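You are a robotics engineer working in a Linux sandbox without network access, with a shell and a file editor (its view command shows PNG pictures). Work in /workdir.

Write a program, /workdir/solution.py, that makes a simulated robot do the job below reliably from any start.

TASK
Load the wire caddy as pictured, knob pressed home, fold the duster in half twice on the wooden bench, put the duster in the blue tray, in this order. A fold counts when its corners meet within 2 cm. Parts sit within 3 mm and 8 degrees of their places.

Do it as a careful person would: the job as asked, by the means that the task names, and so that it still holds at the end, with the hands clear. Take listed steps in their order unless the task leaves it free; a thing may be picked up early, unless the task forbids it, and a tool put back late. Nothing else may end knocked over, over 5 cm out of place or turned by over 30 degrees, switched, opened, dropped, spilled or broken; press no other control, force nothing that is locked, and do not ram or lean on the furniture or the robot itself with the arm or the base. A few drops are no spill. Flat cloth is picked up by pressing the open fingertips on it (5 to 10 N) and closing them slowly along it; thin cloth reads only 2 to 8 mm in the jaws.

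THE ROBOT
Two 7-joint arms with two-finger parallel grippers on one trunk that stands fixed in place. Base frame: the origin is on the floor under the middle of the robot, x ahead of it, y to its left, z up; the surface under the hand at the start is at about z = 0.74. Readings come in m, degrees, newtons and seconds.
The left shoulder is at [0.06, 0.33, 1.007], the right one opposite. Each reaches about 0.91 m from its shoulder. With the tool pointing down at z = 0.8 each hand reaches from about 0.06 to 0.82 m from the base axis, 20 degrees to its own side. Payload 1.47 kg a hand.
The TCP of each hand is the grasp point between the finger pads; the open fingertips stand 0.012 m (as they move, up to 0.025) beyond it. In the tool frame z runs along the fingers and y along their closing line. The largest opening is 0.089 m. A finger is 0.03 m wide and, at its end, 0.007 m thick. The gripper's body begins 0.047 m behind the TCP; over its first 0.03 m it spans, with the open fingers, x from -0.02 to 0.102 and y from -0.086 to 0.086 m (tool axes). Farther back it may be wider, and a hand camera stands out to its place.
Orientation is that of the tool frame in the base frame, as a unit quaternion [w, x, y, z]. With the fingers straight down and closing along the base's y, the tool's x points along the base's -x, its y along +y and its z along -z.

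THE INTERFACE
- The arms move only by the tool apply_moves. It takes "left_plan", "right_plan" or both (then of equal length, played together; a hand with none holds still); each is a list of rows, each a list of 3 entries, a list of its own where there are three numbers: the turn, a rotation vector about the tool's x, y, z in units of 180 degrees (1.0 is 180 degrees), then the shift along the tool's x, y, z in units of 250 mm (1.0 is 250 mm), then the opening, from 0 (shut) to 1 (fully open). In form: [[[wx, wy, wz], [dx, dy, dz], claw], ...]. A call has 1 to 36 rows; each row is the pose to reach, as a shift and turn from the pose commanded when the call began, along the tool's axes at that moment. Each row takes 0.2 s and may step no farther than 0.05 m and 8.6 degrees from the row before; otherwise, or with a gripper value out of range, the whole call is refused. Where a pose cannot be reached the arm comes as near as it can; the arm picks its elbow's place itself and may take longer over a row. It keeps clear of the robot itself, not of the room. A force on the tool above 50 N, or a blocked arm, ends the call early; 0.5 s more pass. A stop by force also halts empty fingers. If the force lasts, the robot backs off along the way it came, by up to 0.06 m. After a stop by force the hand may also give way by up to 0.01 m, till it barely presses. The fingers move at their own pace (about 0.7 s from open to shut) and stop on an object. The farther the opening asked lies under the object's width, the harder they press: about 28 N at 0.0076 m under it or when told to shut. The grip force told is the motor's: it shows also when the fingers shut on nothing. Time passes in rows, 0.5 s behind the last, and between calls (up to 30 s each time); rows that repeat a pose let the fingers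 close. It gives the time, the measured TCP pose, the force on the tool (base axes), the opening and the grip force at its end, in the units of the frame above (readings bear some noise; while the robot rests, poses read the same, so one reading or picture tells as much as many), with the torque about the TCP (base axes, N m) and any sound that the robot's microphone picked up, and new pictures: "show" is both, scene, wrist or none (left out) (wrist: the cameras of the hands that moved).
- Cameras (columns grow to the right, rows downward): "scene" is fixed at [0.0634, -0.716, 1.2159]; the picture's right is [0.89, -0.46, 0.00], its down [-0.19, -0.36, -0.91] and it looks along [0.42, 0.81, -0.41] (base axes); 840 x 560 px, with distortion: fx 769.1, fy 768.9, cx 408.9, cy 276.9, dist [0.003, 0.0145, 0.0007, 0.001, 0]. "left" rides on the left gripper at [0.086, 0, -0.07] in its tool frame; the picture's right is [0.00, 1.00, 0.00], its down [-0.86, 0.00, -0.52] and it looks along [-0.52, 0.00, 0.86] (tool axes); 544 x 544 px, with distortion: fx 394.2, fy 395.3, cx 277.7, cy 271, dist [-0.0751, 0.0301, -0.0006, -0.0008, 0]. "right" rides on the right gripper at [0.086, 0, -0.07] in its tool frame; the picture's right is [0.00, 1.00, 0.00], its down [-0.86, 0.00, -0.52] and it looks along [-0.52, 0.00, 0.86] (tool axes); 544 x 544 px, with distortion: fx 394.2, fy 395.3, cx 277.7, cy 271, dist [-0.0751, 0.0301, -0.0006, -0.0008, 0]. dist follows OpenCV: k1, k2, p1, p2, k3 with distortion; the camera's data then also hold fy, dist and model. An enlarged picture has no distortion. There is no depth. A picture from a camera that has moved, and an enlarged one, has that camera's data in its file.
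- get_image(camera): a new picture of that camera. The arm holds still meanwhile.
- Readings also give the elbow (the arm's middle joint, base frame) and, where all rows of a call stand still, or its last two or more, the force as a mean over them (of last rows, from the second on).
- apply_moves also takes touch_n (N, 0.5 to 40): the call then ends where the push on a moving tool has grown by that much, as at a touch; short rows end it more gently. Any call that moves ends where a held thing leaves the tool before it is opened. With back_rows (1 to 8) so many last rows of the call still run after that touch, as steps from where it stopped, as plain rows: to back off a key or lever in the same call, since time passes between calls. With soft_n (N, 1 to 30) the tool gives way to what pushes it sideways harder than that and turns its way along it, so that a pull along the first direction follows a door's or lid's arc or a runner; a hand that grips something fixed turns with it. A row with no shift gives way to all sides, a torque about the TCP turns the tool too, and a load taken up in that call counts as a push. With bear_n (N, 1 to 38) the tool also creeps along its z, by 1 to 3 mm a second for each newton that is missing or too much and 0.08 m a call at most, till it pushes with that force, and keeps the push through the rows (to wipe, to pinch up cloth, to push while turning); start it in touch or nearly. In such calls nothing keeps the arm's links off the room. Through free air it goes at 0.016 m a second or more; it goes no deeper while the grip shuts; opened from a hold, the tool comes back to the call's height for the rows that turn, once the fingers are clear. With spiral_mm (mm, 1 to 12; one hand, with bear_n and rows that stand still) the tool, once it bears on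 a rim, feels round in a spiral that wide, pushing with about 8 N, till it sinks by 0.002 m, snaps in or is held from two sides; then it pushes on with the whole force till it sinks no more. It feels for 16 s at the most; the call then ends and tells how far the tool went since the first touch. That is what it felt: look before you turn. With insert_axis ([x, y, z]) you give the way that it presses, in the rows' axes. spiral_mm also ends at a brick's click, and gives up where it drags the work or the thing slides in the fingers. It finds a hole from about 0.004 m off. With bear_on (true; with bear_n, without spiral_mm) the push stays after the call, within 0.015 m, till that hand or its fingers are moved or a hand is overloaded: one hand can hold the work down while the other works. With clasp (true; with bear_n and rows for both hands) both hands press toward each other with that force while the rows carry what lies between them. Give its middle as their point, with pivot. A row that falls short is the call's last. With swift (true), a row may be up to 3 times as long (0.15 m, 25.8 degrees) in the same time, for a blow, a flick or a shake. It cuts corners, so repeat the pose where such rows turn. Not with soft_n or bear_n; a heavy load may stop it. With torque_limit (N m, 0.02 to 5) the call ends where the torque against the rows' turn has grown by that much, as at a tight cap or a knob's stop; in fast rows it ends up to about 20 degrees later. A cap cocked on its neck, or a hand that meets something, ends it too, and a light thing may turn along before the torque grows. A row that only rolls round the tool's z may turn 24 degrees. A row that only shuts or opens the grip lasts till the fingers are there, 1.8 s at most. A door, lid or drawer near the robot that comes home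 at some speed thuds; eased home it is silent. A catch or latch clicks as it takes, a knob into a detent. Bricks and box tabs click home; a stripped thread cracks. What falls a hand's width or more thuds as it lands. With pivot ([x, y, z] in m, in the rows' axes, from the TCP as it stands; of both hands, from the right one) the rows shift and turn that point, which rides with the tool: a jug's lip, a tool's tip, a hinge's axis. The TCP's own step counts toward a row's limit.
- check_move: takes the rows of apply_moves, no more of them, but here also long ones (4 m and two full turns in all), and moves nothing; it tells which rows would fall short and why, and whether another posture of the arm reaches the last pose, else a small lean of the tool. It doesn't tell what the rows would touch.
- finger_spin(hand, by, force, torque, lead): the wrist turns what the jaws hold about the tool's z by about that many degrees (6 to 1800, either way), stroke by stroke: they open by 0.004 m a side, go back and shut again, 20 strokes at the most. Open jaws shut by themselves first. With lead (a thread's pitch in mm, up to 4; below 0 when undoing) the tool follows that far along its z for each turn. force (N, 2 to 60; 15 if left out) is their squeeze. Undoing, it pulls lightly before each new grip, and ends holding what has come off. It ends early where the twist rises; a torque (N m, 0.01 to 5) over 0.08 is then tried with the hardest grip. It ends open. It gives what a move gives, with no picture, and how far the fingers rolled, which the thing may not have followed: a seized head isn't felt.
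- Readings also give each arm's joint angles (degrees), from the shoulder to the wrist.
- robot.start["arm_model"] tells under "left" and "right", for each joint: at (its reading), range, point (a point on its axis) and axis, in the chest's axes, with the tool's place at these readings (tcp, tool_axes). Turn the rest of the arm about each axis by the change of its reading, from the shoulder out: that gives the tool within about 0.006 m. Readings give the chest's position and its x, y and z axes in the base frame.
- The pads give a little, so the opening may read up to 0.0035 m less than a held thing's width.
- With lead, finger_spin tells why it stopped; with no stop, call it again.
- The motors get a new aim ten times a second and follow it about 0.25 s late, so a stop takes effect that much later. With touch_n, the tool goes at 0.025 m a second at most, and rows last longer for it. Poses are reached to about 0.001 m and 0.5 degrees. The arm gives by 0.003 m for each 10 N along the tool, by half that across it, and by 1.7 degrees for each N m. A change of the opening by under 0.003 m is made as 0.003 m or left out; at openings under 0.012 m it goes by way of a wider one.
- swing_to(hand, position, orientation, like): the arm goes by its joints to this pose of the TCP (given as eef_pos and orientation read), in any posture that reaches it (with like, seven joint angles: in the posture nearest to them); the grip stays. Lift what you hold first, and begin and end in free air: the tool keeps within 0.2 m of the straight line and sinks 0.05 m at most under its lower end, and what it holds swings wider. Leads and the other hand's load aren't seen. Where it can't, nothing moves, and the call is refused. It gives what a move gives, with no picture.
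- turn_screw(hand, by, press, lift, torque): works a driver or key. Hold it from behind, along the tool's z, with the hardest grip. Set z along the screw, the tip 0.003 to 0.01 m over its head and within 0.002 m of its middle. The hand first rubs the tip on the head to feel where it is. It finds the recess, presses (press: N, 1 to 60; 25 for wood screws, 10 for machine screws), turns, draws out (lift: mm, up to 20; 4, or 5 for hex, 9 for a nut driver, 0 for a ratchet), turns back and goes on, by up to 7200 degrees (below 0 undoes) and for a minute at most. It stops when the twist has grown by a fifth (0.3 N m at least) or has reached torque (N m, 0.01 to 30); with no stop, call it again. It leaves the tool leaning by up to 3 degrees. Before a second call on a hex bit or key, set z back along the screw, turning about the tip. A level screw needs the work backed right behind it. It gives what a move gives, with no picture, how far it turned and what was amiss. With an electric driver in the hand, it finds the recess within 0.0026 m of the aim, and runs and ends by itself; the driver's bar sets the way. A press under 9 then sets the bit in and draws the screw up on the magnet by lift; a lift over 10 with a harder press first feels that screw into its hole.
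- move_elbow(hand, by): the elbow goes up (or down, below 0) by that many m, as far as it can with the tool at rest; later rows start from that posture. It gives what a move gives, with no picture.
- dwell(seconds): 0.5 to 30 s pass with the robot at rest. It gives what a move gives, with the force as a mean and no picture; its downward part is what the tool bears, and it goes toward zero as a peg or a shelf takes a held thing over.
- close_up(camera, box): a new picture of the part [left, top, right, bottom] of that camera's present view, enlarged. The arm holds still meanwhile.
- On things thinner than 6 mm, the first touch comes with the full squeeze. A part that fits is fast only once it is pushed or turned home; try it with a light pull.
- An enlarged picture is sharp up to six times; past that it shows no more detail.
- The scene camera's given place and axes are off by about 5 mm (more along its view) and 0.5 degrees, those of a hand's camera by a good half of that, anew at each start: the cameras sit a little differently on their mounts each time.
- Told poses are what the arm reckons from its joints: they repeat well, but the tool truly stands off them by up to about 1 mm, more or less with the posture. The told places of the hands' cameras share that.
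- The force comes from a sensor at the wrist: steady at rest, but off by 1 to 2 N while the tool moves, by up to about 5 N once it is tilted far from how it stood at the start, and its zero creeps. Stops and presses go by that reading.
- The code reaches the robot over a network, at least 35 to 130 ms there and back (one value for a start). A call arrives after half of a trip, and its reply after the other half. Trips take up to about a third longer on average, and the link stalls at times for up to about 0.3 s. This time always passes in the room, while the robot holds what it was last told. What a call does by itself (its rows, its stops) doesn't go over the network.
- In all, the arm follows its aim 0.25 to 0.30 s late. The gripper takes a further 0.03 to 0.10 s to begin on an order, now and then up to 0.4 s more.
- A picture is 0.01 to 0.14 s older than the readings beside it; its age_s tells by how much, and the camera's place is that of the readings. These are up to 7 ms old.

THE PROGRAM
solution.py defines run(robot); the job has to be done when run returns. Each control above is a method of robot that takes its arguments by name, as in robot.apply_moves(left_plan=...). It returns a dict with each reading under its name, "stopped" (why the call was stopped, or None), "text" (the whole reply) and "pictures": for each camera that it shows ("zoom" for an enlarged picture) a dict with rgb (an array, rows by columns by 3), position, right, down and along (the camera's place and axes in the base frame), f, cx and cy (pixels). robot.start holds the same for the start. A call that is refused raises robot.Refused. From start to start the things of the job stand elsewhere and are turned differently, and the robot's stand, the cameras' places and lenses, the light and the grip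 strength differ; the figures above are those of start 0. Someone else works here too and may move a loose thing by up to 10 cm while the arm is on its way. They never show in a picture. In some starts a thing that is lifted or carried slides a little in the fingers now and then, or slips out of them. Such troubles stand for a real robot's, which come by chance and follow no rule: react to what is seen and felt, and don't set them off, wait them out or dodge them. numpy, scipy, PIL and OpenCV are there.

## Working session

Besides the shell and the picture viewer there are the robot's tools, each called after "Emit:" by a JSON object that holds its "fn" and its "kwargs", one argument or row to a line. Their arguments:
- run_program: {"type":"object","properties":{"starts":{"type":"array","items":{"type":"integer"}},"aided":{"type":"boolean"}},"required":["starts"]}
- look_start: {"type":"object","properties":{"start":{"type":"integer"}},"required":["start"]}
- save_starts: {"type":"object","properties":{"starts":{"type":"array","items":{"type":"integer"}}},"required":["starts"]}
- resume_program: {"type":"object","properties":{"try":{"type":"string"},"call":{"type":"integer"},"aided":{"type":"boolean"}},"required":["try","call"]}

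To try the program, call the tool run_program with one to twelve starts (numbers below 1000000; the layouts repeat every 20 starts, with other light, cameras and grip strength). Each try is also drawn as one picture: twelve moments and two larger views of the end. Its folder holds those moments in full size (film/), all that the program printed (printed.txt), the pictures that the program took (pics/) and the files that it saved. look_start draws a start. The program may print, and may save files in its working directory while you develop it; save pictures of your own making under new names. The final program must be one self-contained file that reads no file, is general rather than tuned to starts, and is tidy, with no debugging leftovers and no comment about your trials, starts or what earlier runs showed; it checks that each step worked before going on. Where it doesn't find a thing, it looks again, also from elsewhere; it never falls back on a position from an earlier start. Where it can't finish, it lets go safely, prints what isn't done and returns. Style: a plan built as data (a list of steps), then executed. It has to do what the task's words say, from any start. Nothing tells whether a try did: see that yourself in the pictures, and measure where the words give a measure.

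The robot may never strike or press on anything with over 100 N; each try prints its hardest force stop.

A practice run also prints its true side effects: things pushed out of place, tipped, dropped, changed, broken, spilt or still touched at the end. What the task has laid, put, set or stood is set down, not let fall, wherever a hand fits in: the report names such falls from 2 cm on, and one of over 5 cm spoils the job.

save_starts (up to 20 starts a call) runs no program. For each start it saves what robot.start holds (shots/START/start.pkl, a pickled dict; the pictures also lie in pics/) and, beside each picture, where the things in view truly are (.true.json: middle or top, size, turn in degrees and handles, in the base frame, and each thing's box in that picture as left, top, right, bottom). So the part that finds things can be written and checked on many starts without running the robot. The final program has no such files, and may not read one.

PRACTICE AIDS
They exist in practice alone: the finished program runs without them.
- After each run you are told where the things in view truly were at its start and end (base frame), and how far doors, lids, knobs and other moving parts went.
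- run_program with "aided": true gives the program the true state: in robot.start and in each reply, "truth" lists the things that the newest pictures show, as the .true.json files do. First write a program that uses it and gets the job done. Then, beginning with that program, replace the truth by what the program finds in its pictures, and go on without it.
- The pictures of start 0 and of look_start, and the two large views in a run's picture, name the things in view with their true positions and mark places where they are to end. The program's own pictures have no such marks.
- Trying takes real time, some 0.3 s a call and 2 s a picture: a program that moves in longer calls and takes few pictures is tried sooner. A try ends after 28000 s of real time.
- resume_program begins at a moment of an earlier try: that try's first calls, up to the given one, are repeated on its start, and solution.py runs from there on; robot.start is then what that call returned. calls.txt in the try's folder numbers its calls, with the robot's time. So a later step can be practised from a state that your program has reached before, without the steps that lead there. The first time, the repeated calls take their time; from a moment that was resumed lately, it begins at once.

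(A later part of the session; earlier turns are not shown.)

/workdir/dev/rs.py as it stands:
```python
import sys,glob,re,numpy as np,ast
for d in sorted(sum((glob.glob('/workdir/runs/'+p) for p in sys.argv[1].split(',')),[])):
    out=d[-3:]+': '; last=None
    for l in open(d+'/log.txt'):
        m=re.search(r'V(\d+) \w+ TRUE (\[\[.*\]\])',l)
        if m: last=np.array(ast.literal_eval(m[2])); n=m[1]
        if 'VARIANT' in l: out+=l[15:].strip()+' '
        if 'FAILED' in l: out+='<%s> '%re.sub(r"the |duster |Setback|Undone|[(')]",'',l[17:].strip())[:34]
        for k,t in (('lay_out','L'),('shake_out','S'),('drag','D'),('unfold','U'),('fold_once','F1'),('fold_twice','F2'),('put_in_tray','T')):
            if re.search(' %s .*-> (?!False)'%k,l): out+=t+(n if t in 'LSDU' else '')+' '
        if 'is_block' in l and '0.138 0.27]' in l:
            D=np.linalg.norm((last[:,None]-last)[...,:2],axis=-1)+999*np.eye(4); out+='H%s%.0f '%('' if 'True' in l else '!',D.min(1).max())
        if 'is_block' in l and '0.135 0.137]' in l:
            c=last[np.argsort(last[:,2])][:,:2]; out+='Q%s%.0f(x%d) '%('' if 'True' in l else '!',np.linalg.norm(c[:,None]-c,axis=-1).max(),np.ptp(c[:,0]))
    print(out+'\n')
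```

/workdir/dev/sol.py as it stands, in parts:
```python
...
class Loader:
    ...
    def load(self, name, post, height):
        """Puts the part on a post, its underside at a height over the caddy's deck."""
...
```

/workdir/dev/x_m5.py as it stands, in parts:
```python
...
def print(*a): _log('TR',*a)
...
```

Emit:
{"fn": "run_program", "kwargs": {
  "starts": [282,283,287,292,293,294,295,296,297,298,299,307],
  "aided": true
}}

```text
start 282: the program ran to its end; ended at 251 s after 145 calls; force stops 0; side effects: none; picture: runs/042_start282/film.png
truly, at the start (base frame, m): wire reel middle [0.493, 0.552, 0.763], turned 86.0 degrees; wire reel middle [0.492, 0.314, 0.763], turned -177.0 degrees; wire reel middle [0.428, 0.529, 0.763], turned -90.0 degrees; wire reel middle [0.508, 0.445, 0.763], turned -90.0 degrees; wire reel middle [0.383, 0.305, 0.76], turned 54.0 degrees; wire reel middle [0.433, 0.409, 0.763], turned 26.0 degrees; top bar middle [0.569, 0.467, 0.758], turned -90.0 degrees; knob middle [0.564, 0.361, 0.759], turned -54.0 degrees; duster middle [0.56, 0.151, 0.758], its own corners [[0.5, 0.165, 0.743], [0.542, 0.083, 0.743], [0.653, 0.069, 0.743], [0.581, 0.3, 0.746]], 44% lying open; wooden bench top [0.745, 0.165, 0.74], turned -90.0 degrees; blue tray top [0.508, -0.216, 0.744], turned -90.0 degrees; wire caddy board middle [0.54, 0.445, 0.748], turned -90.0 degrees; wire caddy middle [0.645, 0.445, 0.793], turned -90.0 degrees; red plug middle [0.619, 0.626, 0.746], turned -1.0 degrees; red plug middle [0.661, 0.626, 0.746], turned -179.0 degrees
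truly, at the end (base frame, m): wire reel middle [0.645, 0.444, 0.775], turned -172.0 degrees; wire reel middle [0.644, 0.379, 0.775], turned -90.0 degrees; wire reel middle [0.645, 0.511, 0.799], turned -90.0 degrees; wire reel middle [0.645, 0.444, 0.799], turned 96.0 degrees; wire reel middle [0.645, 0.38, 0.799], turned 25.0 degrees; top bar middle [0.645, 0.445, 0.818], turned -90.0 degrees; duster middle [0.56, 0.151, 0.758], its own corners [[0.5, 0.165, 0.743], [0.542, 0.083, 0.743], [0.653, 0.069, 0.743], [0.581, 0.3, 0.746]], 44% lying open; wooden bench top [0.745, 0.165, 0.74], turned -90.0 degrees; blue tray top [0.508, -0.216, 0.744], turned -90.0 degrees; wire caddy middle [0.645, 0.445, 0.793], turned -90.0 degrees; wire caddy board middle [0.54, 0.445, 0.748], turned -90.0 degrees; red plug middle [0.661, 0.626, 0.746], turned -179.0 degrees; red plug middle [0.619, 0.626, 0.746], turned -1.0 degrees; black plug middle [0.694, 0.626, 0.746], turned -1.0 degrees; black plug middle [0.736, 0.626, 0.746], turned -179.0 degrees; blue plug middle [0.769, 0.626, 0.746], turned -1.0 degrees
Stopped, because [0.8  0.53 0.82] is too far for the left hand. Not done: knob on the middle post; knob pressed home; duster spread flat; duster folded once; duster folded twice; duster in the tray; duster seen folded in the tray, hands clear.

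start 283: the program ran to its end; ended at 456 s after 241 calls; force stops 0; side effects: none; picture: runs/042_start283/film.png
truly, at the start (base frame, m): wire reel middle [0.463, 0.492, 0.763], turned 175.0 degrees; wire reel middle [0.508, 0.311, 0.763], turned -90.0 degrees; wire reel middle [0.379, 0.515, 0.759], turned 121.0 degrees; wire reel middle [0.508, 0.395, 0.763], turned -90.0 degrees; wire reel middle [0.432, 0.283, 0.763], turned -178.0 degrees; wire reel middle [0.381, 0.372, 0.76], turned 90.0 degrees; top bar middle [0.569, 0.417, 0.758], turned -90.0 degrees; knob middle [0.381, 0.433, 0.75], turned -89.0 degrees; duster middle [0.56, 0.101, 0.758], its own corners [[0.5, 0.115, 0.743], [0.542, 0.033, 0.743], [0.653, 0.019, 0.743], [0.581, 0.25, 0.746]], 44% lying open; wooden bench top [0.745, 0.115, 0.74], turned -90.0 degrees; blue tray top [0.481, -0.267, 0.744], turned -93.0 degrees; wire caddy board middle [0.54, 0.395, 0.748], turned -90.0 degrees; red plug middle [0.619, 0.576, 0.746], turned -1.0 degrees; wire caddy leaflet middle [0.825, 0.08, 0.873], turned -87.0 degrees; wire caddy middle [0.645, 0.395, 0.793], turned -90.0 degrees; red plug middle [0.661, 0.576, 0.746], turned -179.0 degrees
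truly, at the end (base frame, m): wire reel middle [0.646, 0.461, 0.775], turned 175.0 degrees; wire reel middle [0.646, 0.395, 0.775], turned -90.0 degrees; wire reel middle [0.646, 0.328, 0.775], turned -162.0 degrees; wire reel middle [0.646, 0.46, 0.799], turned -90.0 degrees; wire reel middle [0.646, 0.394, 0.799], turned -178.0 degrees; wire reel middle [0.646, 0.328, 0.799], turned 162.0 degrees; top bar middle [0.646, 0.395, 0.818], turned -90.0 degrees; knob middle [0.646, 0.395, 0.834], turned 62.0 degrees; duster middle [0.482, -0.263, 0.756], its own corners [[0.413, -0.311, 0.768], [0.414, -0.32, 0.747], [0.413, -0.323, 0.752], [0.413, -0.322, 0.762]], 26% lying open; wooden bench top [0.745, 0.115, 0.74], turned -90.0 degrees; wire caddy board middle [0.54, 0.395, 0.748], turned -90.0 degrees; blue tray middle [0.481, -0.267, 0.752], turned -93.0 degrees; red plug middle [0.619, 0.576, 0.746], turned -1.0 degrees; wire caddy middle [0.646, 0.395, 0.793], turned -90.0 degrees; red plug middle [0.661, 0.576, 0.746], turned -179.0 degrees
The caddy is loaded, and the duster lies folded in the tray.

start 287: the program ran to its end; ended at 439 s after 221 calls; force stops 0; side effects: none; picture: runs/042_start287/film.png
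truly, at the start (base frame, m): wire reel middle [0.558, 0.529, 0.763], turned -90.0 degrees; wire reel middle [0.647, 0.298, 0.759], turned 176.0 degrees; wire reel middle [0.429, 0.582, 0.759], turned -40.0 degrees; wire reel middle [0.558, 0.445, 0.763], turned -90.0 degrees; wire reel middle [0.468, 0.299, 0.759], turned 143.0 degrees; wire reel middle [0.449, 0.454, 0.763], turned 35.0 degrees; top bar middle [0.619, 0.467, 0.758], turned -90.0 degrees; knob middle [0.529, 0.287, 0.75], turned 170.0 degrees; duster middle [0.61, 0.15, 0.758], its own corners [[0.55, 0.165, 0.743], [0.592, 0.083, 0.743], [0.704, 0.068, 0.743], [0.627, 0.282, 0.762]], 44% lying open; wooden bench top [0.795, 0.165, 0.74], turned -90.0 degrees; blue tray top [0.544, -0.212, 0.744], turned -94.0 degrees; wire caddy board middle [0.59, 0.445, 0.748], turned -90.0 degrees; blue tray middle [0.544, -0.212, 0.752], turned -94.0 degrees; wire caddy middle [0.695, 0.445, 0.793], turned -90.0 degrees
truly, at the end (base frame, m): wire reel middle [0.695, 0.51, 0.775], turned -90.0 degrees; wire reel middle [0.696, 0.444, 0.775], turned -169.0 degrees; wire reel middle [0.696, 0.379, 0.775], turned -99.0 degrees; wire reel middle [0.696, 0.511, 0.799], turned -90.0 degrees; wire reel middle [0.696, 0.445, 0.799], turned 140.0 degrees; wire reel middle [0.696, 0.38, 0.799], turned 34.0 degrees; top bar middle [0.696, 0.445, 0.818], turned -90.0 degrees; knob middle [0.696, 0.445, 0.834], turned 30.0 degrees; duster middle [0.546, -0.212, 0.756], its own corners [[0.475, -0.258, 0.766], [0.478, -0.267, 0.747], [0.478, -0.271, 0.752], [0.479, -0.274, 0.762]], 27% lying open; wooden bench top [0.795, 0.165, 0.74], turned -90.0 degrees; blue tray top [0.544, -0.212, 0.744], turned -94.0 degrees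; wire caddy board middle [0.59, 0.445, 0.748], turned -90.0 degrees; blue tray middle [0.544, -0.212, 0.752], turned -94.0 degrees
The caddy is loaded, and the duster lies folded in the tray.

start 292: the program ran to its end; ended at 437 s after 226 calls; force stops 0; side effects: none; picture: runs/042_start292/film.png
truly, at the start (base frame, m): wire reel middle [0.508, 0.479, 0.763], turned -90.0 degrees; wire reel middle [0.505, 0.331, 0.763], turned 25.0 degrees; wire reel middle [0.421, 0.525, 0.763], turned -60.0 degrees; wire reel middle [0.508, 0.395, 0.763], turned -90.0 degrees; wire reel middle [0.428, 0.311, 0.763], turned -90.0 degrees; wire reel middle [0.428, 0.395, 0.763], turned -90.0 degrees; top bar middle [0.569, 0.417, 0.758], turned -90.0 degrees; knob middle [0.365, 0.27, 0.75], turned 87.0 degrees; duster middle [0.56, 0.101, 0.758], its own corners [[0.5, 0.115, 0.743], [0.542, 0.033, 0.743], [0.653, 0.019, 0.743], [0.581, 0.25, 0.746]], 44% lying open; wooden bench top [0.745, 0.115, 0.74], turned -90.0 degrees; blue tray top [0.489, -0.25, 0.744], turned -94.0 degrees; wire caddy board middle [0.54, 0.395, 0.748], turned -90.0 degrees; blue tray middle [0.489, -0.25, 0.752], turned -94.0 degrees; wire caddy leaflet middle [0.808, 0.14, 0.873], turned -91.0 degrees; wire caddy middle [0.645, 0.395, 0.793], turned -90.0 degrees; red plug middle [0.619, 0.576, 0.746], turned -1.0 degrees
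truly, at the end (base frame, m): wire reel middle [0.645, 0.462, 0.775], turned -90.0 degrees; wire reel middle [0.646, 0.395, 0.775], turned 23.0 degrees; wire reel middle [0.645, 0.33, 0.775], turned -60.0 degrees; wire reel middle [0.646, 0.461, 0.799], turned -90.0 degrees; wire reel middle [0.645, 0.396, 0.799], turned 149.0 degrees; wire reel middle [0.645, 0.33, 0.799], turned -90.0 degrees; top bar middle [0.646, 0.396, 0.818], turned -90.0 degrees; knob middle [0.645, 0.396, 0.834], turned -12.0 degrees; duster middle [0.489, -0.248, 0.757], its own corners [[0.421, -0.297, 0.768], [0.422, -0.304, 0.748], [0.418, -0.301, 0.752], [0.42, -0.309, 0.76]], 26% lying open; wooden bench top [0.745, 0.115, 0.74], turned -90.0 degrees; blue tray top [0.489, -0.25, 0.744], turned -94.0 degrees; wire caddy board middle [0.54, 0.395, 0.748], turned -90.0 degrees; blue tray middle [0.489, -0.25, 0.752], turned -94.0 degrees; red plug middle [0.619, 0.576, 0.746], turned -1.0 degrees; wire caddy middle [0.645, 0.396, 0.793], turned -90.0 degrees; red plug middle [0.661, 0.576, 0.746], turned -179.0 degrees
The caddy is loaded, and the duster lies folded in the tray.

start 293: the program ran to its end; ended at 399 s after 216 calls; force stops 0; side effects: none; picture: runs/042_start293/film.png
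truly, at the start (base frame, m): wire reel middle [0.44, 0.487, 0.763], turned 103.0 degrees; wire reel middle [0.445, 0.281, 0.763], turned -180.0 degrees; wire reel middle [0.38, 0.263, 0.763], turned -171.0 degrees; wire reel middle [0.458, 0.395, 0.763], turned -90.0 degrees; wire reel middle [0.351, 0.335, 0.763], turned -176.0 degrees; wire reel middle [0.344, 0.404, 0.763], turned 12.0 degrees; top bar middle [0.519, 0.417, 0.758], turned -90.0 degrees; knob middle [0.471, 0.329, 0.759], turned 116.0 degrees; duster middle [0.51, 0.101, 0.758], its own corners [[0.45, 0.115, 0.743], [0.492, 0.033, 0.743], [0.603, 0.019, 0.743], [0.531, 0.25, 0.746]], 44% lying open; wooden bench top [0.695, 0.115, 0.74], turned -90.0 degrees; blue tray top [0.441, -0.257, 0.744], turned -87.0 degrees; wire caddy board middle [0.49, 0.395, 0.748], turned -90.0 degrees; wire caddy middle [0.595, 0.395, 0.793], turned -90.0 degrees; red plug middle [0.569, 0.576, 0.746], turned -1.0 degrees; red plug middle [0.611, 0.576, 0.746], turned -179.0 degrees; black plug middle [0.644, 0.576, 0.746], turned -1.0 degrees
truly, at the end (base frame, m): wire reel middle [0.596, 0.462, 0.775], turned 161.0 degrees; wire reel middle [0.596, 0.395, 0.775], turned -164.0 degrees; wire reel middle [0.596, 0.33, 0.775], turned -171.0 degrees; wire reel middle [0.595, 0.462, 0.799], turned -90.0 degrees; wire reel middle [0.595, 0.395, 0.799], turned -176.0 degrees; wire reel middle [0.596, 0.33, 0.799], turned 13.0 degrees; top bar middle [0.595, 0.395, 0.818], turned -90.0 degrees; knob middle [0.596, 0.396, 0.834], turned 115.0 degrees; duster middle [0.439, -0.255, 0.756], its own corners [[0.376, -0.309, 0.767], [0.379, -0.318, 0.747], [0.377, -0.321, 0.753], [0.376, -0.321, 0.762]], 27%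 lying open; wooden bench top [0.695, 0.115, 0.74], turned -90.0 degrees; blue tray top [0.441, -0.257, 0.744], turned -87.0 degrees; wire caddy board middle [0.49, 0.395, 0.748], turned -90.0 degrees; blue tray middle [0.441, -0.257, 0.752], turned -87.0 degrees; red plug middle [0.569, 0.576, 0.746], turned -1.0 degrees; wire caddy middle [0.596, 0.396, 0.793], turned -90.0 degrees; red plug middle [0.611, 0.576, 0.746], turned -179.0 degrees
The caddy is loaded, and the duster lies folded in the tray.

start 294: the program ran to its end; ended at 471 s after 247 calls; force stops 0; side effects: none; picture: runs/042_start294/film.png
truly, at the start (base frame, m): wire reel middle [0.458, 0.429, 0.763], turned -90.0 degrees; wire reel middle [0.458, 0.261, 0.763], turned -90.0 degrees; wire reel middle [0.524, 0.225, 0.763], turned 174.0 degrees; wire reel middle [0.458, 0.345, 0.763], turned -90.0 degrees; wire reel middle [0.36, 0.247, 0.763], turned -124.0 degrees; wire reel middle [0.379, 0.396, 0.763], turned 151.0 degrees; top bar middle [0.519, 0.367, 0.758], turned -90.0 degrees; knob middle [0.472, 0.505, 0.75], turned 12.0 degrees; duster middle [0.51, 0.051, 0.758], its own corners [[0.45, 0.065, 0.743], [0.492, -0.017, 0.743], [0.603, -0.031, 0.743], [0.531, 0.2, 0.746]], 44% lying open; wooden bench top [0.695, 0.065, 0.74], turned -90.0 degrees; blue tray top [0.422, -0.309, 0.744], turned -90.0 degrees; wire caddy board middle [0.49, 0.345, 0.748], turned -90.0 degrees; wire caddy leaflet middle [0.763, 0.07, 0.873], turned -90.0 degrees; wire caddy middle [0.595, 0.345, 0.793], turned -90.0 degrees; blue tray middle [0.422, -0.309, 0.752], turned -90.0 degrees
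truly, at the end (base frame, m): wire reel middle [0.595, 0.28, 0.775], turned 160.0 degrees; wire reel middle [0.596, 0.28, 0.799], turned 151.0 degrees; duster middle [0.419, -0.305, 0.756], its own corners [[0.353, -0.356, 0.765], [0.355, -0.364, 0.747], [0.353, -0.367, 0.752], [0.352, -0.369, 0.76]], 27% lying open; blue tray top [0.422, -0.309, 0.744], turned -90.0 degrees; blue tray middle [0.422, -0.309, 0.752], turned -90.0 degrees; wire caddy board middle [0.49, 0.345, 0.748], turned -90.0 degrees; wire caddy middle [0.596, 0.346, 0.793], turned -90.0 degrees
The caddy is loaded, and the duster lies folded in the tray.

start 295: the program ran to its end; ended at 405 s after 221 calls; force stops 0; side effects: none; picture: runs/042_start295/film.png
truly, at the start (base frame, m): wire reel middle [0.395, 0.406, 0.763], turned -34.0 degrees; wire reel middle [0.437, 0.177, 0.763], turned 165.0 degrees; wire reel middle [0.296, 0.385, 0.763], turned -137.0 degrees; wire reel middle [0.408, 0.295, 0.763], turned -90.0 degrees; wire reel middle [0.279, 0.177, 0.76], turned 52.0 degrees; wire reel middle [0.367, 0.148, 0.759], turned 96.0 degrees; top bar middle [0.47, 0.369, 0.758], turned 81.0 degrees; knob middle [0.352, 0.203, 0.759], turned 69.0 degrees; duster middle [0.46, 0.001, 0.758], its own corners [[0.4, 0.015, 0.743], [0.442, -0.067, 0.743], [0.553, -0.081, 0.743], [0.481, 0.15, 0.746]], 44% lying open; wooden bench top [0.645, 0.015, 0.74], turned -90.0 degrees; blue tray top [0.398, -0.336, 0.744], turned -82.0 degrees; red plug middle [0.519, 0.476, 0.746], turned -1.0 degrees; wire caddy leaflet middle [0.712, 0.073, 0.873], turned -93.0 degrees; red plug middle [0.561, 0.476, 0.746], turned -179.0 degrees; black plug middle [0.594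, 0.476, 0.746], turned -1.0 degrees; red lead middle [0.54, 0.558, 0.743]
truly, at the end (base frame, m): wire reel middle [0.545, 0.362, 0.775], turned -33.0 degrees; wire reel middle [0.546, 0.295, 0.775], turned 164.0 degrees; wire reel middle [0.546, 0.23, 0.775], turned -137.0 degrees; wire reel middle [0.545, 0.362, 0.799], turned -90.0 degrees; wire reel middle [0.545, 0.296, 0.799], turned 130.0 degrees; wire reel middle [0.546, 0.23, 0.799], turned 95.0 degrees; top bar middle [0.545, 0.296, 0.818], turned 90.0 degrees; knob middle [0.546, 0.296, 0.834], turned 70.0 degrees; duster middle [0.394, -0.332, 0.756], its own corners [[0.34, -0.394, 0.765], [0.338, -0.4, 0.747], [0.34, -0.405, 0.752], [0.34, -0.406, 0.761]], 26% lying open; wooden bench top [0.645, 0.015, 0.74], turned -90.0 degrees; blue tray top [0.398, -0.336, 0.744], turned -82.0 degrees; blue tray middle [0.398, -0.336, 0.752], turned -82.0 degrees; red plug middle [0.519, 0.476, 0.746], turned -1.0 degrees; wire caddy board middle [0.44, 0.295, 0.748], turned -90.0 degrees; red plug middle [0.561, 0.476, 0.746], turned -179.0 degrees; red lead middle [0.54, 0.558, 0.743]
The caddy is loaded, and the duster lies folded in the tray.

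start 296: the program ran to its end; ended at 436 s after 227 calls; force stops 0; side effects: none; picture: runs/042_start296/film.png
truly, at the start (base frame, m): wire reel middle [0.413, 0.399, 0.763], turned 27.0 degrees; wire reel middle [0.408, 0.211, 0.763], turned -90.0 degrees; wire reel middle [0.296, 0.421, 0.763], turned 31.0 degrees; wire reel middle [0.408, 0.295, 0.763], turned -90.0 degrees; wire reel middle [0.299, 0.178, 0.763], turned 179.0 degrees; wire reel middle [0.304, 0.275, 0.763], turned 57.0 degrees; top bar middle [0.469, 0.317, 0.758], turned -90.0 degrees; knob middle [0.469, 0.187, 0.759], turned -90.0 degrees; duster middle [0.46, 0.001, 0.758], its own corners [[0.4, 0.015, 0.743], [0.442, -0.067, 0.743], [0.553, -0.081, 0.743], [0.481, 0.15, 0.746]], 44% lying open; wooden bench top [0.645, 0.015, 0.74], turned -90.0 degrees; wire caddy board middle [0.44, 0.295, 0.748], turned -90.0 degrees; red plug middle [0.519, 0.476, 0.746], turned -1.0 degrees; wire caddy middle [0.545, 0.295, 0.793], turned -90.0 degrees; red plug middle [0.561, 0.476, 0.746], turned -179.0 degrees; black plug middle [0.594, 0.476, 0.746], turned -1.0 degrees; red lead middle [0.54, 0.558, 0.743]
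truly, at the end (base frame, m): wire reel middle [0.546, 0.362, 0.775], turned 26.0 degrees; wire reel middle [0.546, 0.295, 0.775], turned -90.0 degrees; wire reel middle [0.546, 0.23, 0.775], turned 30.0 degrees; wire reel middle [0.546, 0.36, 0.799], turned -90.0 degrees; wire reel middle [0.545, 0.294, 0.799], turned 173.0 degrees; wire reel middle [0.546, 0.229, 0.799], turned 54.0 degrees; top bar middle [0.546, 0.295, 0.818], turned -90.0 degrees; knob middle [0.546, 0.295, 0.834], turned -90.0 degrees; duster middle [0.401, -0.371, 0.756], its own corners [[0.334, -0.422, 0.765], [0.337, -0.43, 0.747], [0.335, -0.435, 0.752], [0.338, -0.438, 0.76]], 26% lying open; wooden bench top [0.645, 0.015, 0.74], turned -90.0 degrees; blue tray top [0.404, -0.377, 0.744], turned -90.0 degrees; blue tray middle [0.404, -0.377, 0.752], turned -90.0 degrees; red plug middle [0.519, 0.476, 0.746], turned -1.0 degrees; wire caddy board middle [0.44, 0.295, 0.748], turned -90.0 degrees; red plug middle [0.561, 0.476, 0.746], turned -179.0 degrees; red lead middle [0.54, 0.558, 0.743]
The caddy is loaded, and the duster lies folded in the tray.

start 297: the program ran to its end; ended at 417 s after 225 calls; force stops 0; side effects: none; picture: runs/042_start297/film.png
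truly, at the start (base frame, m): wire reel middle [0.458, 0.479, 0.763], turned -90.0 degrees; wire reel middle [0.458, 0.311, 0.763], turned -90.0 degrees; wire reel middle [0.393, 0.492, 0.763], turned 8.0 degrees; wire reel middle [0.458, 0.395, 0.763], turned -90.0 degrees; wire reel middle [0.362, 0.276, 0.763], turned -57.0 degrees; wire reel middle [0.372, 0.422, 0.763], turned -177.0 degrees; top bar middle [0.519, 0.417, 0.758], turned -90.0 degrees; knob middle [0.41, 0.377, 0.759], turned -175.0 degrees; duster middle [0.51, 0.101, 0.758], its own corners [[0.45, 0.115, 0.743], [0.492, 0.033, 0.743], [0.603, 0.019, 0.743], [0.531, 0.25, 0.746]], 44% lying open; wooden bench top [0.695, 0.115, 0.74], turned -90.0 degrees; wire caddy board middle [0.49, 0.395, 0.748], turned -90.0 degrees; wire caddy middle [0.595, 0.395, 0.793], turned -90.0 degrees; wire caddy leaflet middle [0.772, 0.147, 0.873], turned -89.0 degrees; blue tray middle [0.445, -0.254, 0.752], turned -90.0 degrees; red plug middle [0.569, 0.576, 0.746], turned -1.0 degrees; red plug middle [0.611, 0.576, 0.746], turned -179.0 degrees
truly, at the end (base frame, m): wire reel middle [0.596, 0.462, 0.775], turned -128.0 degrees; wire reel middle [0.596, 0.396, 0.775], turned -90.0 degrees; wire reel middle [0.596, 0.33, 0.775], turned 8.0 degrees; wire reel middle [0.596, 0.462, 0.799], turned -75.0 degrees; wire reel middle [0.596, 0.395, 0.799], turned -58.0 degrees; wire reel middle [0.596, 0.33, 0.799], turned -173.0 degrees; top bar middle [0.596, 0.396, 0.818], turned -90.0 degrees; duster middle [0.448, -0.249, 0.756], its own corners [[0.38, -0.3, 0.767], [0.39, -0.313, 0.748], [0.385, -0.312, 0.752], [0.382, -0.313, 0.762]], 27% lying open; wooden bench top [0.695, 0.115, 0.74], turned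 -90.0 degrees; wire caddy board middle [0.49, 0.395, 0.748], turned -90.0 degrees; blue tray middle [0.445, -0.254, 0.752], turned -90.0 degrees; red plug middle [0.569, 0.576, 0.746], turned -1.0 degrees; wire caddy middle [0.596, 0.396, 0.793], turned -90.0 degrees; red plug middle [0.611, 0.576, 0.746], turned -179.0 degrees; red lead middle [0.59, 0.658, 0.743]; black plug middle [0.644, 0.576, 0.746], turned -1.0 degrees
The caddy is loaded, and the duster lies folded in the tray.

start 298: the program ran to its end; ended at 366 s after 198 calls; force stops 0; side effects: none; picture: runs/042_start298/film.png
truly, at the start (base frame, m): wire reel middle [0.458, 0.479, 0.763], turned -90.0 degrees; wire reel middle [0.456, 0.291, 0.763], turned -94.0 degrees; wire reel middle [0.378, 0.479, 0.763], turned -90.0 degrees; wire reel middle [0.458, 0.395, 0.763], turned -90.0 degrees; wire reel middle [0.347, 0.319, 0.763], turned 169.0 degrees; wire reel middle [0.341, 0.406, 0.763], turned 24.0 degrees; top bar middle [0.519, 0.417, 0.758], turned -90.0 degrees; knob middle [0.508, 0.306, 0.759], turned -46.0 degrees; duster middle [0.51, 0.101, 0.758], its own corners [[0.45, 0.115, 0.743], [0.492, 0.033, 0.743], [0.603, 0.019, 0.743], [0.531, 0.25, 0.746]], 44% lying open; wooden bench top [0.695, 0.115, 0.74], turned -90.0 degrees; blue tray top [0.437, -0.26, 0.744], turned -81.0 degrees; wire caddy board middle [0.49, 0.395, 0.748], turned -90.0 degrees; wire caddy middle [0.595, 0.395, 0.793], turned -90.0 degrees; red plug middle [0.569, 0.576, 0.746], turned -1.0 degrees; red plug middle [0.611, 0.576, 0.746], turned -179.0 degrees; black plug middle [0.644, 0.576, 0.746], turned -1.0 degrees
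truly, at the end (base frame, m): wire reel middle [0.596, 0.461, 0.775], turned -90.0 degrees; wire reel middle [0.596, 0.395, 0.775], turned -64.0 degrees; wire reel middle [0.595, 0.33, 0.775], turned -89.0 degrees; wire reel middle [0.596, 0.461, 0.799], turned -90.0 degrees; wire reel middle [0.596, 0.395, 0.799], turned 169.0 degrees; wire reel middle [0.596, 0.329, 0.799], turned 25.0 degrees; top bar middle [0.596, 0.395, 0.818], turned -90.0 degrees; knob middle [0.596, 0.395, 0.834], turned -46.0 degrees; duster middle [0.436, -0.252, 0.756], its own corners [[0.378, -0.313, 0.766], [0.38, -0.319, 0.747], [0.379, -0.323, 0.752], [0.378, -0.323, 0.764]], 26% lying open; wooden bench top [0.695, 0.115, 0.74], turned -90.0 degrees; blue tray top [0.437, -0.26, 0.744], turned -81.0 degrees; wire caddy board middle [0.49, 0.395, 0.748], turned -90.0 degrees; blue tray middle [0.437, -0.26, 0.752], turned -81.0 degrees; red plug middle [0.569, 0.576, 0.746], turned -1.0 degrees; wire caddy middle [0.596, 0.395, 0.793], turned -90.0 degrees; red plug middle [0.611, 0.576, 0.746], turned -179.0 degrees
The caddy is loaded, and the duster lies folded in the tray.

start 299: the program ran to its end; ended at 446 s after 236 calls; force stops 0; side effects: none; picture: runs/042_start299/film.png
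truly, at the start (base frame, m): wire reel middle [0.508, 0.529, 0.763], turned -90.0 degrees; wire reel middle [0.494, 0.346, 0.763], turned -52.0 degrees; wire reel middle [0.404, 0.561, 0.763], turned -5.0 degrees; wire reel middle [0.48, 0.459, 0.763], turned 161.0 degrees; wire reel middle [0.427, 0.385, 0.763], turned 79.0 degrees; wire reel middle [0.399, 0.461, 0.763], turned 36.0 degrees; top bar middle [0.569, 0.467, 0.758], turned -90.0 degrees; knob middle [0.514, 0.603, 0.75], turned -1.0 degrees; duster middle [0.56, 0.151, 0.758], its own corners [[0.5, 0.165, 0.743], [0.542, 0.083, 0.743], [0.653, 0.069, 0.743], [0.581, 0.3, 0.746]], 44% lying open; wooden bench top [0.745, 0.165, 0.74], turned -90.0 degrees; blue tray top [0.49, -0.195, 0.744], turned -97.0 degrees; wire caddy board middle [0.54, 0.445, 0.748], turned -90.0 degrees; wire caddy middle [0.645, 0.445, 0.793], turned -90.0 degrees; red plug middle [0.619, 0.626, 0.746], turned -1.0 degrees; blue tray middle [0.49, -0.195, 0.752], turned -97.0 degrees; red plug middle [0.661, 0.626, 0.746], turned -179.0 degrees
truly, at the end (base frame, m): wire reel middle [0.646, 0.512, 0.775], turned -90.0 degrees; wire reel middle [0.645, 0.446, 0.775], turned -52.0 degrees; wire reel middle [0.646, 0.379, 0.775], turned -6.0 degrees; wire reel middle [0.646, 0.511, 0.799], turned 161.0 degrees; wire reel middle [0.646, 0.446, 0.799], turned 79.0 degrees; wire reel middle [0.646, 0.379, 0.799], turned 35.0 degrees; top bar middle [0.645, 0.446, 0.818], turned -90.0 degrees; knob middle [0.646, 0.446, 0.834], turned 32.0 degrees; duster middle [0.487, -0.191, 0.756], its own corners [[0.415, -0.234, 0.767], [0.417, -0.245, 0.747], [0.414, -0.243, 0.753], [0.415, -0.248, 0.761]], 26% lying open; blue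 tray top [0.49, -0.195, 0.744], turned -97.0 degrees; wire caddy board middle [0.54, 0.445, 0.748], turned -90.0 degrees; wire caddy middle [0.646, 0.446, 0.793], turned -90.0 degrees; blue tray middle [0.49, -0.195, 0.752], turned -97.0 degrees; red plug middle [0.619, 0.626, 0.746], turned -1.0 degrees
The caddy is loaded, and the duster lies folded in the tray.

start 307: the program ran to its end; ended at 430 s after 222 calls; force stops 0; side effects: none; picture: runs/042_start307/film.png
truly, at the start (base frame, m): wire reel middle [0.558, 0.529, 0.763], turned -90.0 degrees; wire reel middle [0.647, 0.298, 0.759], turned 176.0 degrees; wire reel middle [0.429, 0.582, 0.759], turned -40.0 degrees; wire reel middle [0.558, 0.445, 0.763], turned -90.0 degrees; wire reel middle [0.468, 0.299, 0.759], turned 143.0 degrees; wire reel middle [0.449, 0.454, 0.763], turned 35.0 degrees; top bar middle [0.619, 0.467, 0.758], turned -90.0 degrees; knob middle [0.529, 0.287, 0.75], turned 170.0 degrees; duster middle [0.61, 0.15, 0.758], its own corners [[0.55, 0.165, 0.743], [0.592, 0.083, 0.743], [0.704, 0.068, 0.743], [0.627, 0.282, 0.762]], 44% lying open; wooden bench top [0.795, 0.165, 0.74], turned -90.0 degrees; blue tray top [0.544, -0.212, 0.744], turned -94.0 degrees; blue tray middle [0.544, -0.212, 0.752], turned -94.0 degrees; wire caddy board middle [0.59, 0.445, 0.748], turned -90.0 degrees; wire caddy leaflet middle [0.859, 0.175, 0.873], turned -92.0 degrees; wire caddy middle [0.695, 0.445, 0.793], turned -90.0 degrees; red plug middle [0.669, 0.626, 0.746], turned -1.0 degrees
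truly, at the end (base frame, m): wire reel middle [0.696, 0.512, 0.775], turned -90.0 degrees; wire reel middle [0.696, 0.445, 0.775], turned -169.0 degrees; wire reel middle [0.696, 0.38, 0.775], turned -98.0 degrees; wire reel middle [0.696, 0.512, 0.799], turned -90.0 degrees; wire reel middle [0.696, 0.445, 0.799], turned 141.0 degrees; wire reel middle [0.696, 0.379, 0.799], turned 35.0 degrees; top bar middle [0.696, 0.446, 0.818], turned -90.0 degrees; knob middle [0.696, 0.446, 0.834], turned 30.0 degrees; duster middle [0.543, -0.206, 0.756], its own corners [[0.477, -0.255, 0.768], [0.476, -0.264, 0.748], [0.474, -0.263, 0.754], [0.475, -0.268, 0.762]], 26% lying open; wooden bench top [0.795, 0.165, 0.74], turned -90.0 degrees; blue tray top [0.544, -0.212, 0.744], turned -94.0 degrees; wire caddy board middle [0.59, 0.445, 0.748], turned -90.0 degrees; blue tray middle [0.544, -0.212, 0.752], turned -94.0 degrees; wire caddy middle [0.696, 0.446, 0.793], turned -90.0 degrees
The caddy is loaded, and the duster lies folded in the tray.
```

```bash
cd /workdir/dev; awk '/STEP knob on/{f=1} f' ../runs/042_start282/log.txt | head -48 | cut -c1-220; python3 rs.py '042_*' | grep -v '^$'; grep -c spiral_mm ../runs/042*/log.txt | grep -v ':0'; grep -h 'caddy (' ../runs/042_start28[37]/log.txt ../runs/042_start29[24]/log.txt
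```

```text
 186.6 === STEP knob on the middle post real 401
 186.6 best_grip knob -> <563.5 360.1 779.3 y-90 l0.0,0.0>
 188.7    mv l <563.2 361.0 834.6 y-90 l0.1,0.1> F[-0.1, 0.3, 0.3] w88.8 J5,16,-9  
 188.7 find purple V27 (564.3 360.6 760.2 h0.2 l0.2,0.0) err [ 0.3 -0.4  1.2] tilt 0 r0.71
 188.7 best_grip knob -> <564.3 360.6 780.2 y-90 l0.0,0.0>
 190.8    mv l <563.8 360.7 804.4 y-90 l-0.2,-0.2> F[-0.2, -0.2, 0.2] w33.6 J5,20,-8  
 192.5    mv l <564.6 360.7 780.7 y-90 l0.1,0.2> F[-0.3, 0.3, 0.1] w33.6 J5,23,-8 {'touch_n': 5} 
 194.7    fg l <564.6 360.8 780.9 y-90 l0.1,0.2> F[-0.2, 0.3, -0.1] w19.6 J5,23,-8  
 196.7    mv l <563.7 360.7 889.5 y-90 l0.1,-0.1> F[-0.4, -0.1, -0.3] w8.4 J6,11,-10  stopped in row 6 (left hand): the held thing left the tool; the commanded pose is now the 
 196.7 take knob -> <-0.2 -0.0 20.7 y-90 l-0.2,0.1>
 198.1    mv l <645.7 445.3 886.3 y-90 l-0.2,0.4> F[0.2, 0.1, -0.2] w8.4 J-1,29,-11  
 198.1 !! measure_hold SETBACK the knob slipped out of the fingers
 200.2    fg l <645.5 444.9 886.3 y-90 l-0.2,0.4> F[-0.2, 0.1, 0.1] w22.1 J-1,29,-11  
 201.4    mv l <645.7 445.1 917.2 y-90 l-0.2,0.2> F[-0.3, 0.2, -0.5] w22.1 J-1,27,-12  
 201.4 !! FAILED Setback('the knob slipped out of the fingers')
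 201.4 === STEP knob on the middle post real 429
 202.4    mv l <645.0 445.4 869.8 y-90 l0.1,0.2> F[-0.4, 0.1, -0.1] w88.8 J-1,30,-11  
 202.4 caddy (644.9 445.1 751.5 h89.7 l-0.1,0.3) [[0.645 0.445 0.793]]
 205.5    mv l <519.4 451.0 1068.1 y-90 l23.4,-0.2> F[-0.1, 0.0, 0.0] w88.8 J10,-4,-14  
 205.5 find purple V29 None 
 208.0    mv l <519.8 282.3 1069.0 y-90 l23.0,-0.1> F[-0.1, 0.2, -0.2] w88.8 J19,0,-2  
 208.0 find purple V30 None 
 210.9    mv l <520.2 621.8 1067.9 y-90 l23.2,-0.0> F[0.2, -0.6, 0.4] w88.8 J-2,4,-23  
 210.9 find purple V31 <814.8 508.1 749.9 y28 l-24.7,72.4> err [ 3.8 -4.9 -0.1] tilt 90 r0.41
 210.9 best_grip knob -> <806.3 505.2 767.7 y19 l4.8,-14.2>
 219.6    mv l <791.6 500.5 819.6 y19 l5.0,-14.0> F[-0.2, 0.1, 0.0] w88.8 J-22,58,17  
 219.6 find purple V32 (810.9 512.8 750.2 h22.8 l-82.5,-34.9) err [-0.1 -0.2  0.2] tilt 90 r0.62
 219.6 best_grip knob -> <809.0 517.5 769.0 y-67 l-13.8,-5.8>
 219.6 !! take SETBACK [0.8  0.53 0.82] is too far for the left hand
 222.1    fg l <791.7 500.5 819.8 y19 l4.8,-14.0> F[-0.4, 0.0, 0.1] w88.8 J-22,58,17  
 223.7    mv l <784.7 498.1 889.2 y19 l4.8,-14.0> F[-0.7, -0.3, 0.0] w88.8 J-23,52,19  
 223.7 !! FAILED Setback('[0.8  0.53 0.82] is too far for the left hand')
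 223.7 === STEP knob on the middle post real 470
 231.2    mv l <645.2 445.4 872.3 y-90 l0.0,0.2> F[-0.3, 0.2, -0.2] w88.8 J8,31,-24  
 231.2 caddy (644.8 445.2 751.3 h89.7 l-0.0,0.4) [[0.645 0.445 0.793]]
 231.2 best_grip knob -> <809.0 517.5 769.0 y-67 l-13.8,-5.8>
 231.2 !! take SETBACK [0.8  0.53 0.82] is too far for the left hand
 233.9    fg l <645.2 445.3 872.2 y-90 l0.0,0.2> F[-0.2, 0.1, 0.1] w88.8 J8,31,-24  
 235.1    mv l <645.8 445.1 902.1 y-90 l0.0,0.2> F[-0.2, 0.0, -0.1] w88.8 J9,30,-25  
 235.1 !! FAILED Setback('[0.8  0.53 0.82] is too far for the left hand')
 235.1 === STEP knob on the middle post real 487
 236.2    mv l <645.4 444.9 870.9 y-90 l0.0,0.2> F[-0.2, 0.3, 0.1] w88.8 J8,32,-24  
 236.2 caddy (644.8 445.0 751.3 h89.7 l-0.0,0.4) [[0.645 0.445 0.793]]
 236.2 best_grip knob -> <809.0 517.5 769.0 y-67 l-13.8,-5.8>
 236.2 !! take SETBACK [0.8  0.53 0.82] is too far for the left hand
 238.9    fg l <645.5 445.1 871.3 y-90 l0.0,0.2> F[0.0, -0.1, 0.1] w88.8 J8,32,-24  
 240.1    mv l <645.7 445.1 901.2 y-90 l0.0,0.0> F[-0.1, 0.2, -0.1] w88.8 J9,29,-25  
 240.1 !! FAILED Setback('[0.8  0.53 0.82] is too far for the left hand')
282: <knob slipped out of fingers> <[0.8  0.53 0.82] is too far for le> <[0.8  0.53 0.82] is too far for le> <[0.8  0.53 0.82] is too far for le> <[0.8  0.53 0.82] is too far for le> <[0.8  0.53 0.82] is too far for le> 
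283: <yellow reel slipped out of fingers> L41 F1 H13 Q9(x6) F2 Q9(x6) T Q12(x1) 
287: D34 L37 F1 H6 Q15(x5) F2 Q15(x5) T Q16(x4) 
292: <left hand was stopped on its way s> L40 F1 H13 Q9(x6) F2 Q9(x6) T Q12(x4) 
293: <left hand was stopped on its way s> L37 F1 H13 Q10(x5) F2 Q10(x5) T Q12(x3) 
294: L39 L42 F1 H9 Q13(x7) F2 Q13(x7) T Q13(x3) 
295: <fingers did not close on yellow re> L38 F1 H12 Q11(x5) F2 Q11(x5) T Q12(x2) 
296: <orange reel slipped out of fingers> D38 L41 F1 H10 Q12(x4) F2 Q12(x4) T Q16(x4) 
297: <red reel slipped out of fingers> <orange reel slipped out of fingers> L40 F1 H10 Q19(x11) F2 Q19(x11) T Q16(x10) 
298: L34 F1 H14 Q10(x5) F2 Q10(x5) T Q10(x2) 
299: L39 F1 H11 Q13(x7) F2 Q13(x7) T Q14(x3) 
307: D34 L37 F1 H8 Q13(x7) F2 Q13(x7) T Q13(x3) 
  14.7 caddy (644.8 393.5 749.9 h89.9 l-0.1,-0.0) [[0.645 0.395 0.793]]
 109.4 caddy (645.9 392.8 752.4 h90.1 l-0.3,-0.2) [[0.645 0.395 0.793]]
  16.6 caddy (694.7 444.5 750.4 h89.9 l-0.1,0.0) [[0.695 0.445 0.793]]
  14.2 caddy (644.7 393.8 750.4 h89.7 l-0.1,0.0) [[0.645 0.395 0.793]]
 130.4 caddy (644.5 394.1 751.5 h89.1 l0.0,0.1) [[0.645 0.395 0.793]]
  18.4 caddy (594.5 345.4 749.9 h90.0 l-0.1,0.1) [[0.595 0.345 0.793]]
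```

```bash
cd /workdir/dev; cat > sl.py <<'E'
import glob,re,sys
for f in sorted(glob.glob('/workdir/runs/'+(sys.argv[1] if len(sys.argv)>1 else '*')+'/log.txt')):
    L=open(f).read().split('\n')
    for i,l in enumerate(L):
        if 'left the tool' in l and ' mv l' in l:
            pos=re.search(r'<([-\d.]+) ([-\d.]+) ([-\d.]+)',l).groups()
            st=[x for x in L[:i] if '=== STEP' in x]
            if not st: continue
            name=st[-1].split('STEP ')[1].split()[0]
            col={'top':'white','knob':'purple'}.get(name,name)
            nx=[x for x in L[i:] if 'find '+col in x and 'None' not in x]
            if nx:
                p=re.search(r'[<(]([-\d.]+) ([-\d.]+) ([-\d.]+)',nx[0]).groups()
                print(f.split('/')[3],name,'at',[round(float(x)) for x in pos],'moved',round(float(p[0])-float(pos[0])),round(float(p[1])-float(pos[1])),'z',p[2],re.search(r'tilt \S+',nx[0]) and re.search(r'tilt \S+',nx[0]).group())
            else: print(f.split('/')[3],name,'at',pos,'not found')
E
python3 sl.py; python3 - <<'E'
import json,glob
T=json.load(open(sorted(glob.glob('/workdir/shots/0/pics/*scene*.true.json')+glob.glob('/workdir/shots/0/*scene*.true.json'))[0]))
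T=T if isinstance(T,list) else T.get('things',T)
for t in T: print(t['name'],t.get('centre',t.get('top')),t.get('size'))
E
```

```text
014_start50 yellow at [408, 396, 890] moved -3 -4 z 762.9 tilt 0
014_start50 top at [547, 394, 886] moved -101 5 z 755.9 tilt 0
030_start144 red at [568, 413, 888] moved -71 2 z 771.0 tilt 21
030_start144 orange at [378, 345, 873] moved 6 0 z 763.0 tilt 0
030_start145 top at [569, 316, 852] moved 1 -2 z 757.2 tilt 0
030_start147 red at [558, 528, 861] moved -2 1 z 762.7 tilt 0
030_start147 yellow at [557, 446, 859] moved 6 0 z 762.8 tilt 0
030_start152 orange at [428, 395, 890] moved 54 -13 z 762.8 tilt 0
030_start158 blue at [378, 480, 862] moved -1 -1 z 762.8 tilt 0
030_start158 yellow at [458, 396, 876] moved -1 -2 z 762.9 tilt 0
030_start170 knob at [443, 357, 890] moved -48 -140 z 748.4 tilt 90
030_start170 knob at [429, 317, 890] moved -74 -24 z 762.9 tilt 90
041_start281 top at [470, 367, 877] moved -18 -1 z 758.2 tilt 0
041_start282 blue at [427, 529, 862] moved 0 0 z 762.9 tilt 0
041_start285 blue at [427, 489, 868] moved 85 59 z 752.1 tilt 180
041_start285 yellow at [498, 294, 890] moved 15 -2 z 763.1 tilt 0
041_start287 red at [558, 529, 890] moved 0 -1 z 762.7 tilt 0
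041_start288 red at [434, 524, 872] moved -8 0 z 763.1 tilt 0
041_start289 blue at [365, 178, 867] moved 1 0 z 762.8 tilt 0
041_start291 black at [508, 211, 848] moved 1 0 z 763.0 tilt 0
041_start291 blue at [438, 372, 890] moved -10 7 z 763.0 tilt 0
042_start282 knob at [564, 361, 890] moved 251 147 z 749.9 tilt 90
042_start283 yellow at [506, 394, 889] moved 2 -1 z 763.0 tilt 0
042_start292 green at [646, 394, 885] moved -60 -86 z 763.0 tilt 171
042_start293 red at [567, 466, 890] moved -73 16 z 770.7 tilt 25
042_start296 orange at [303, 277, 852] moved 0 0 z 762.9 tilt 0
042_start297 red at [457, 480, 890] moved 1 0 z 762.8 tilt 0
042_start297 orange at [371, 423, 890] moved -10 0 z 762.9 tilt 0
wire reel [0.408, 0.529, 0.763] [0.044, 0.042, 0.024]
wire reel [0.424, 0.344, 0.763] [0.044, 0.042, 0.024]
wire reel [0.281, 0.517, 0.76] [0.044, 0.042, 0.024]
wire reel [0.398, 0.469, 0.763] [0.044, 0.042, 0.024]
wire reel [0.321, 0.338, 0.763] [0.044, 0.042, 0.024]
wire reel [0.328, 0.445, 0.763] [0.044, 0.042, 0.024]
top bar [0.469, 0.467, 0.758] [0.16, 0.022, 0.014]
knob [0.355, 0.397, 0.759] [0.02, 0.02, 0.017]
duster [0.46, 0.151, 0.758] None
wooden bench [0.645, 0.165, 0.74] [1.34, 0.79]
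blue tray [0.39, -0.197, 0.744] [0.203, 0.203]
wire caddy leaflet [0.725, 0.152, 0.873] [0.42, 0.193, 0.265]
wire caddy board [0.44, 0.445, 0.748] [0.27, 0.3, 0.017]
wire caddy [0.545, 0.445, 0.793] [0.196, 0.064, 0.085]
blue tray [0.39, -0.197, 0.752] [0.215, 0.215, 0.025]
red plug [0.519, 0.626, 0.746] [0.012, 0.012, 0.045]
```

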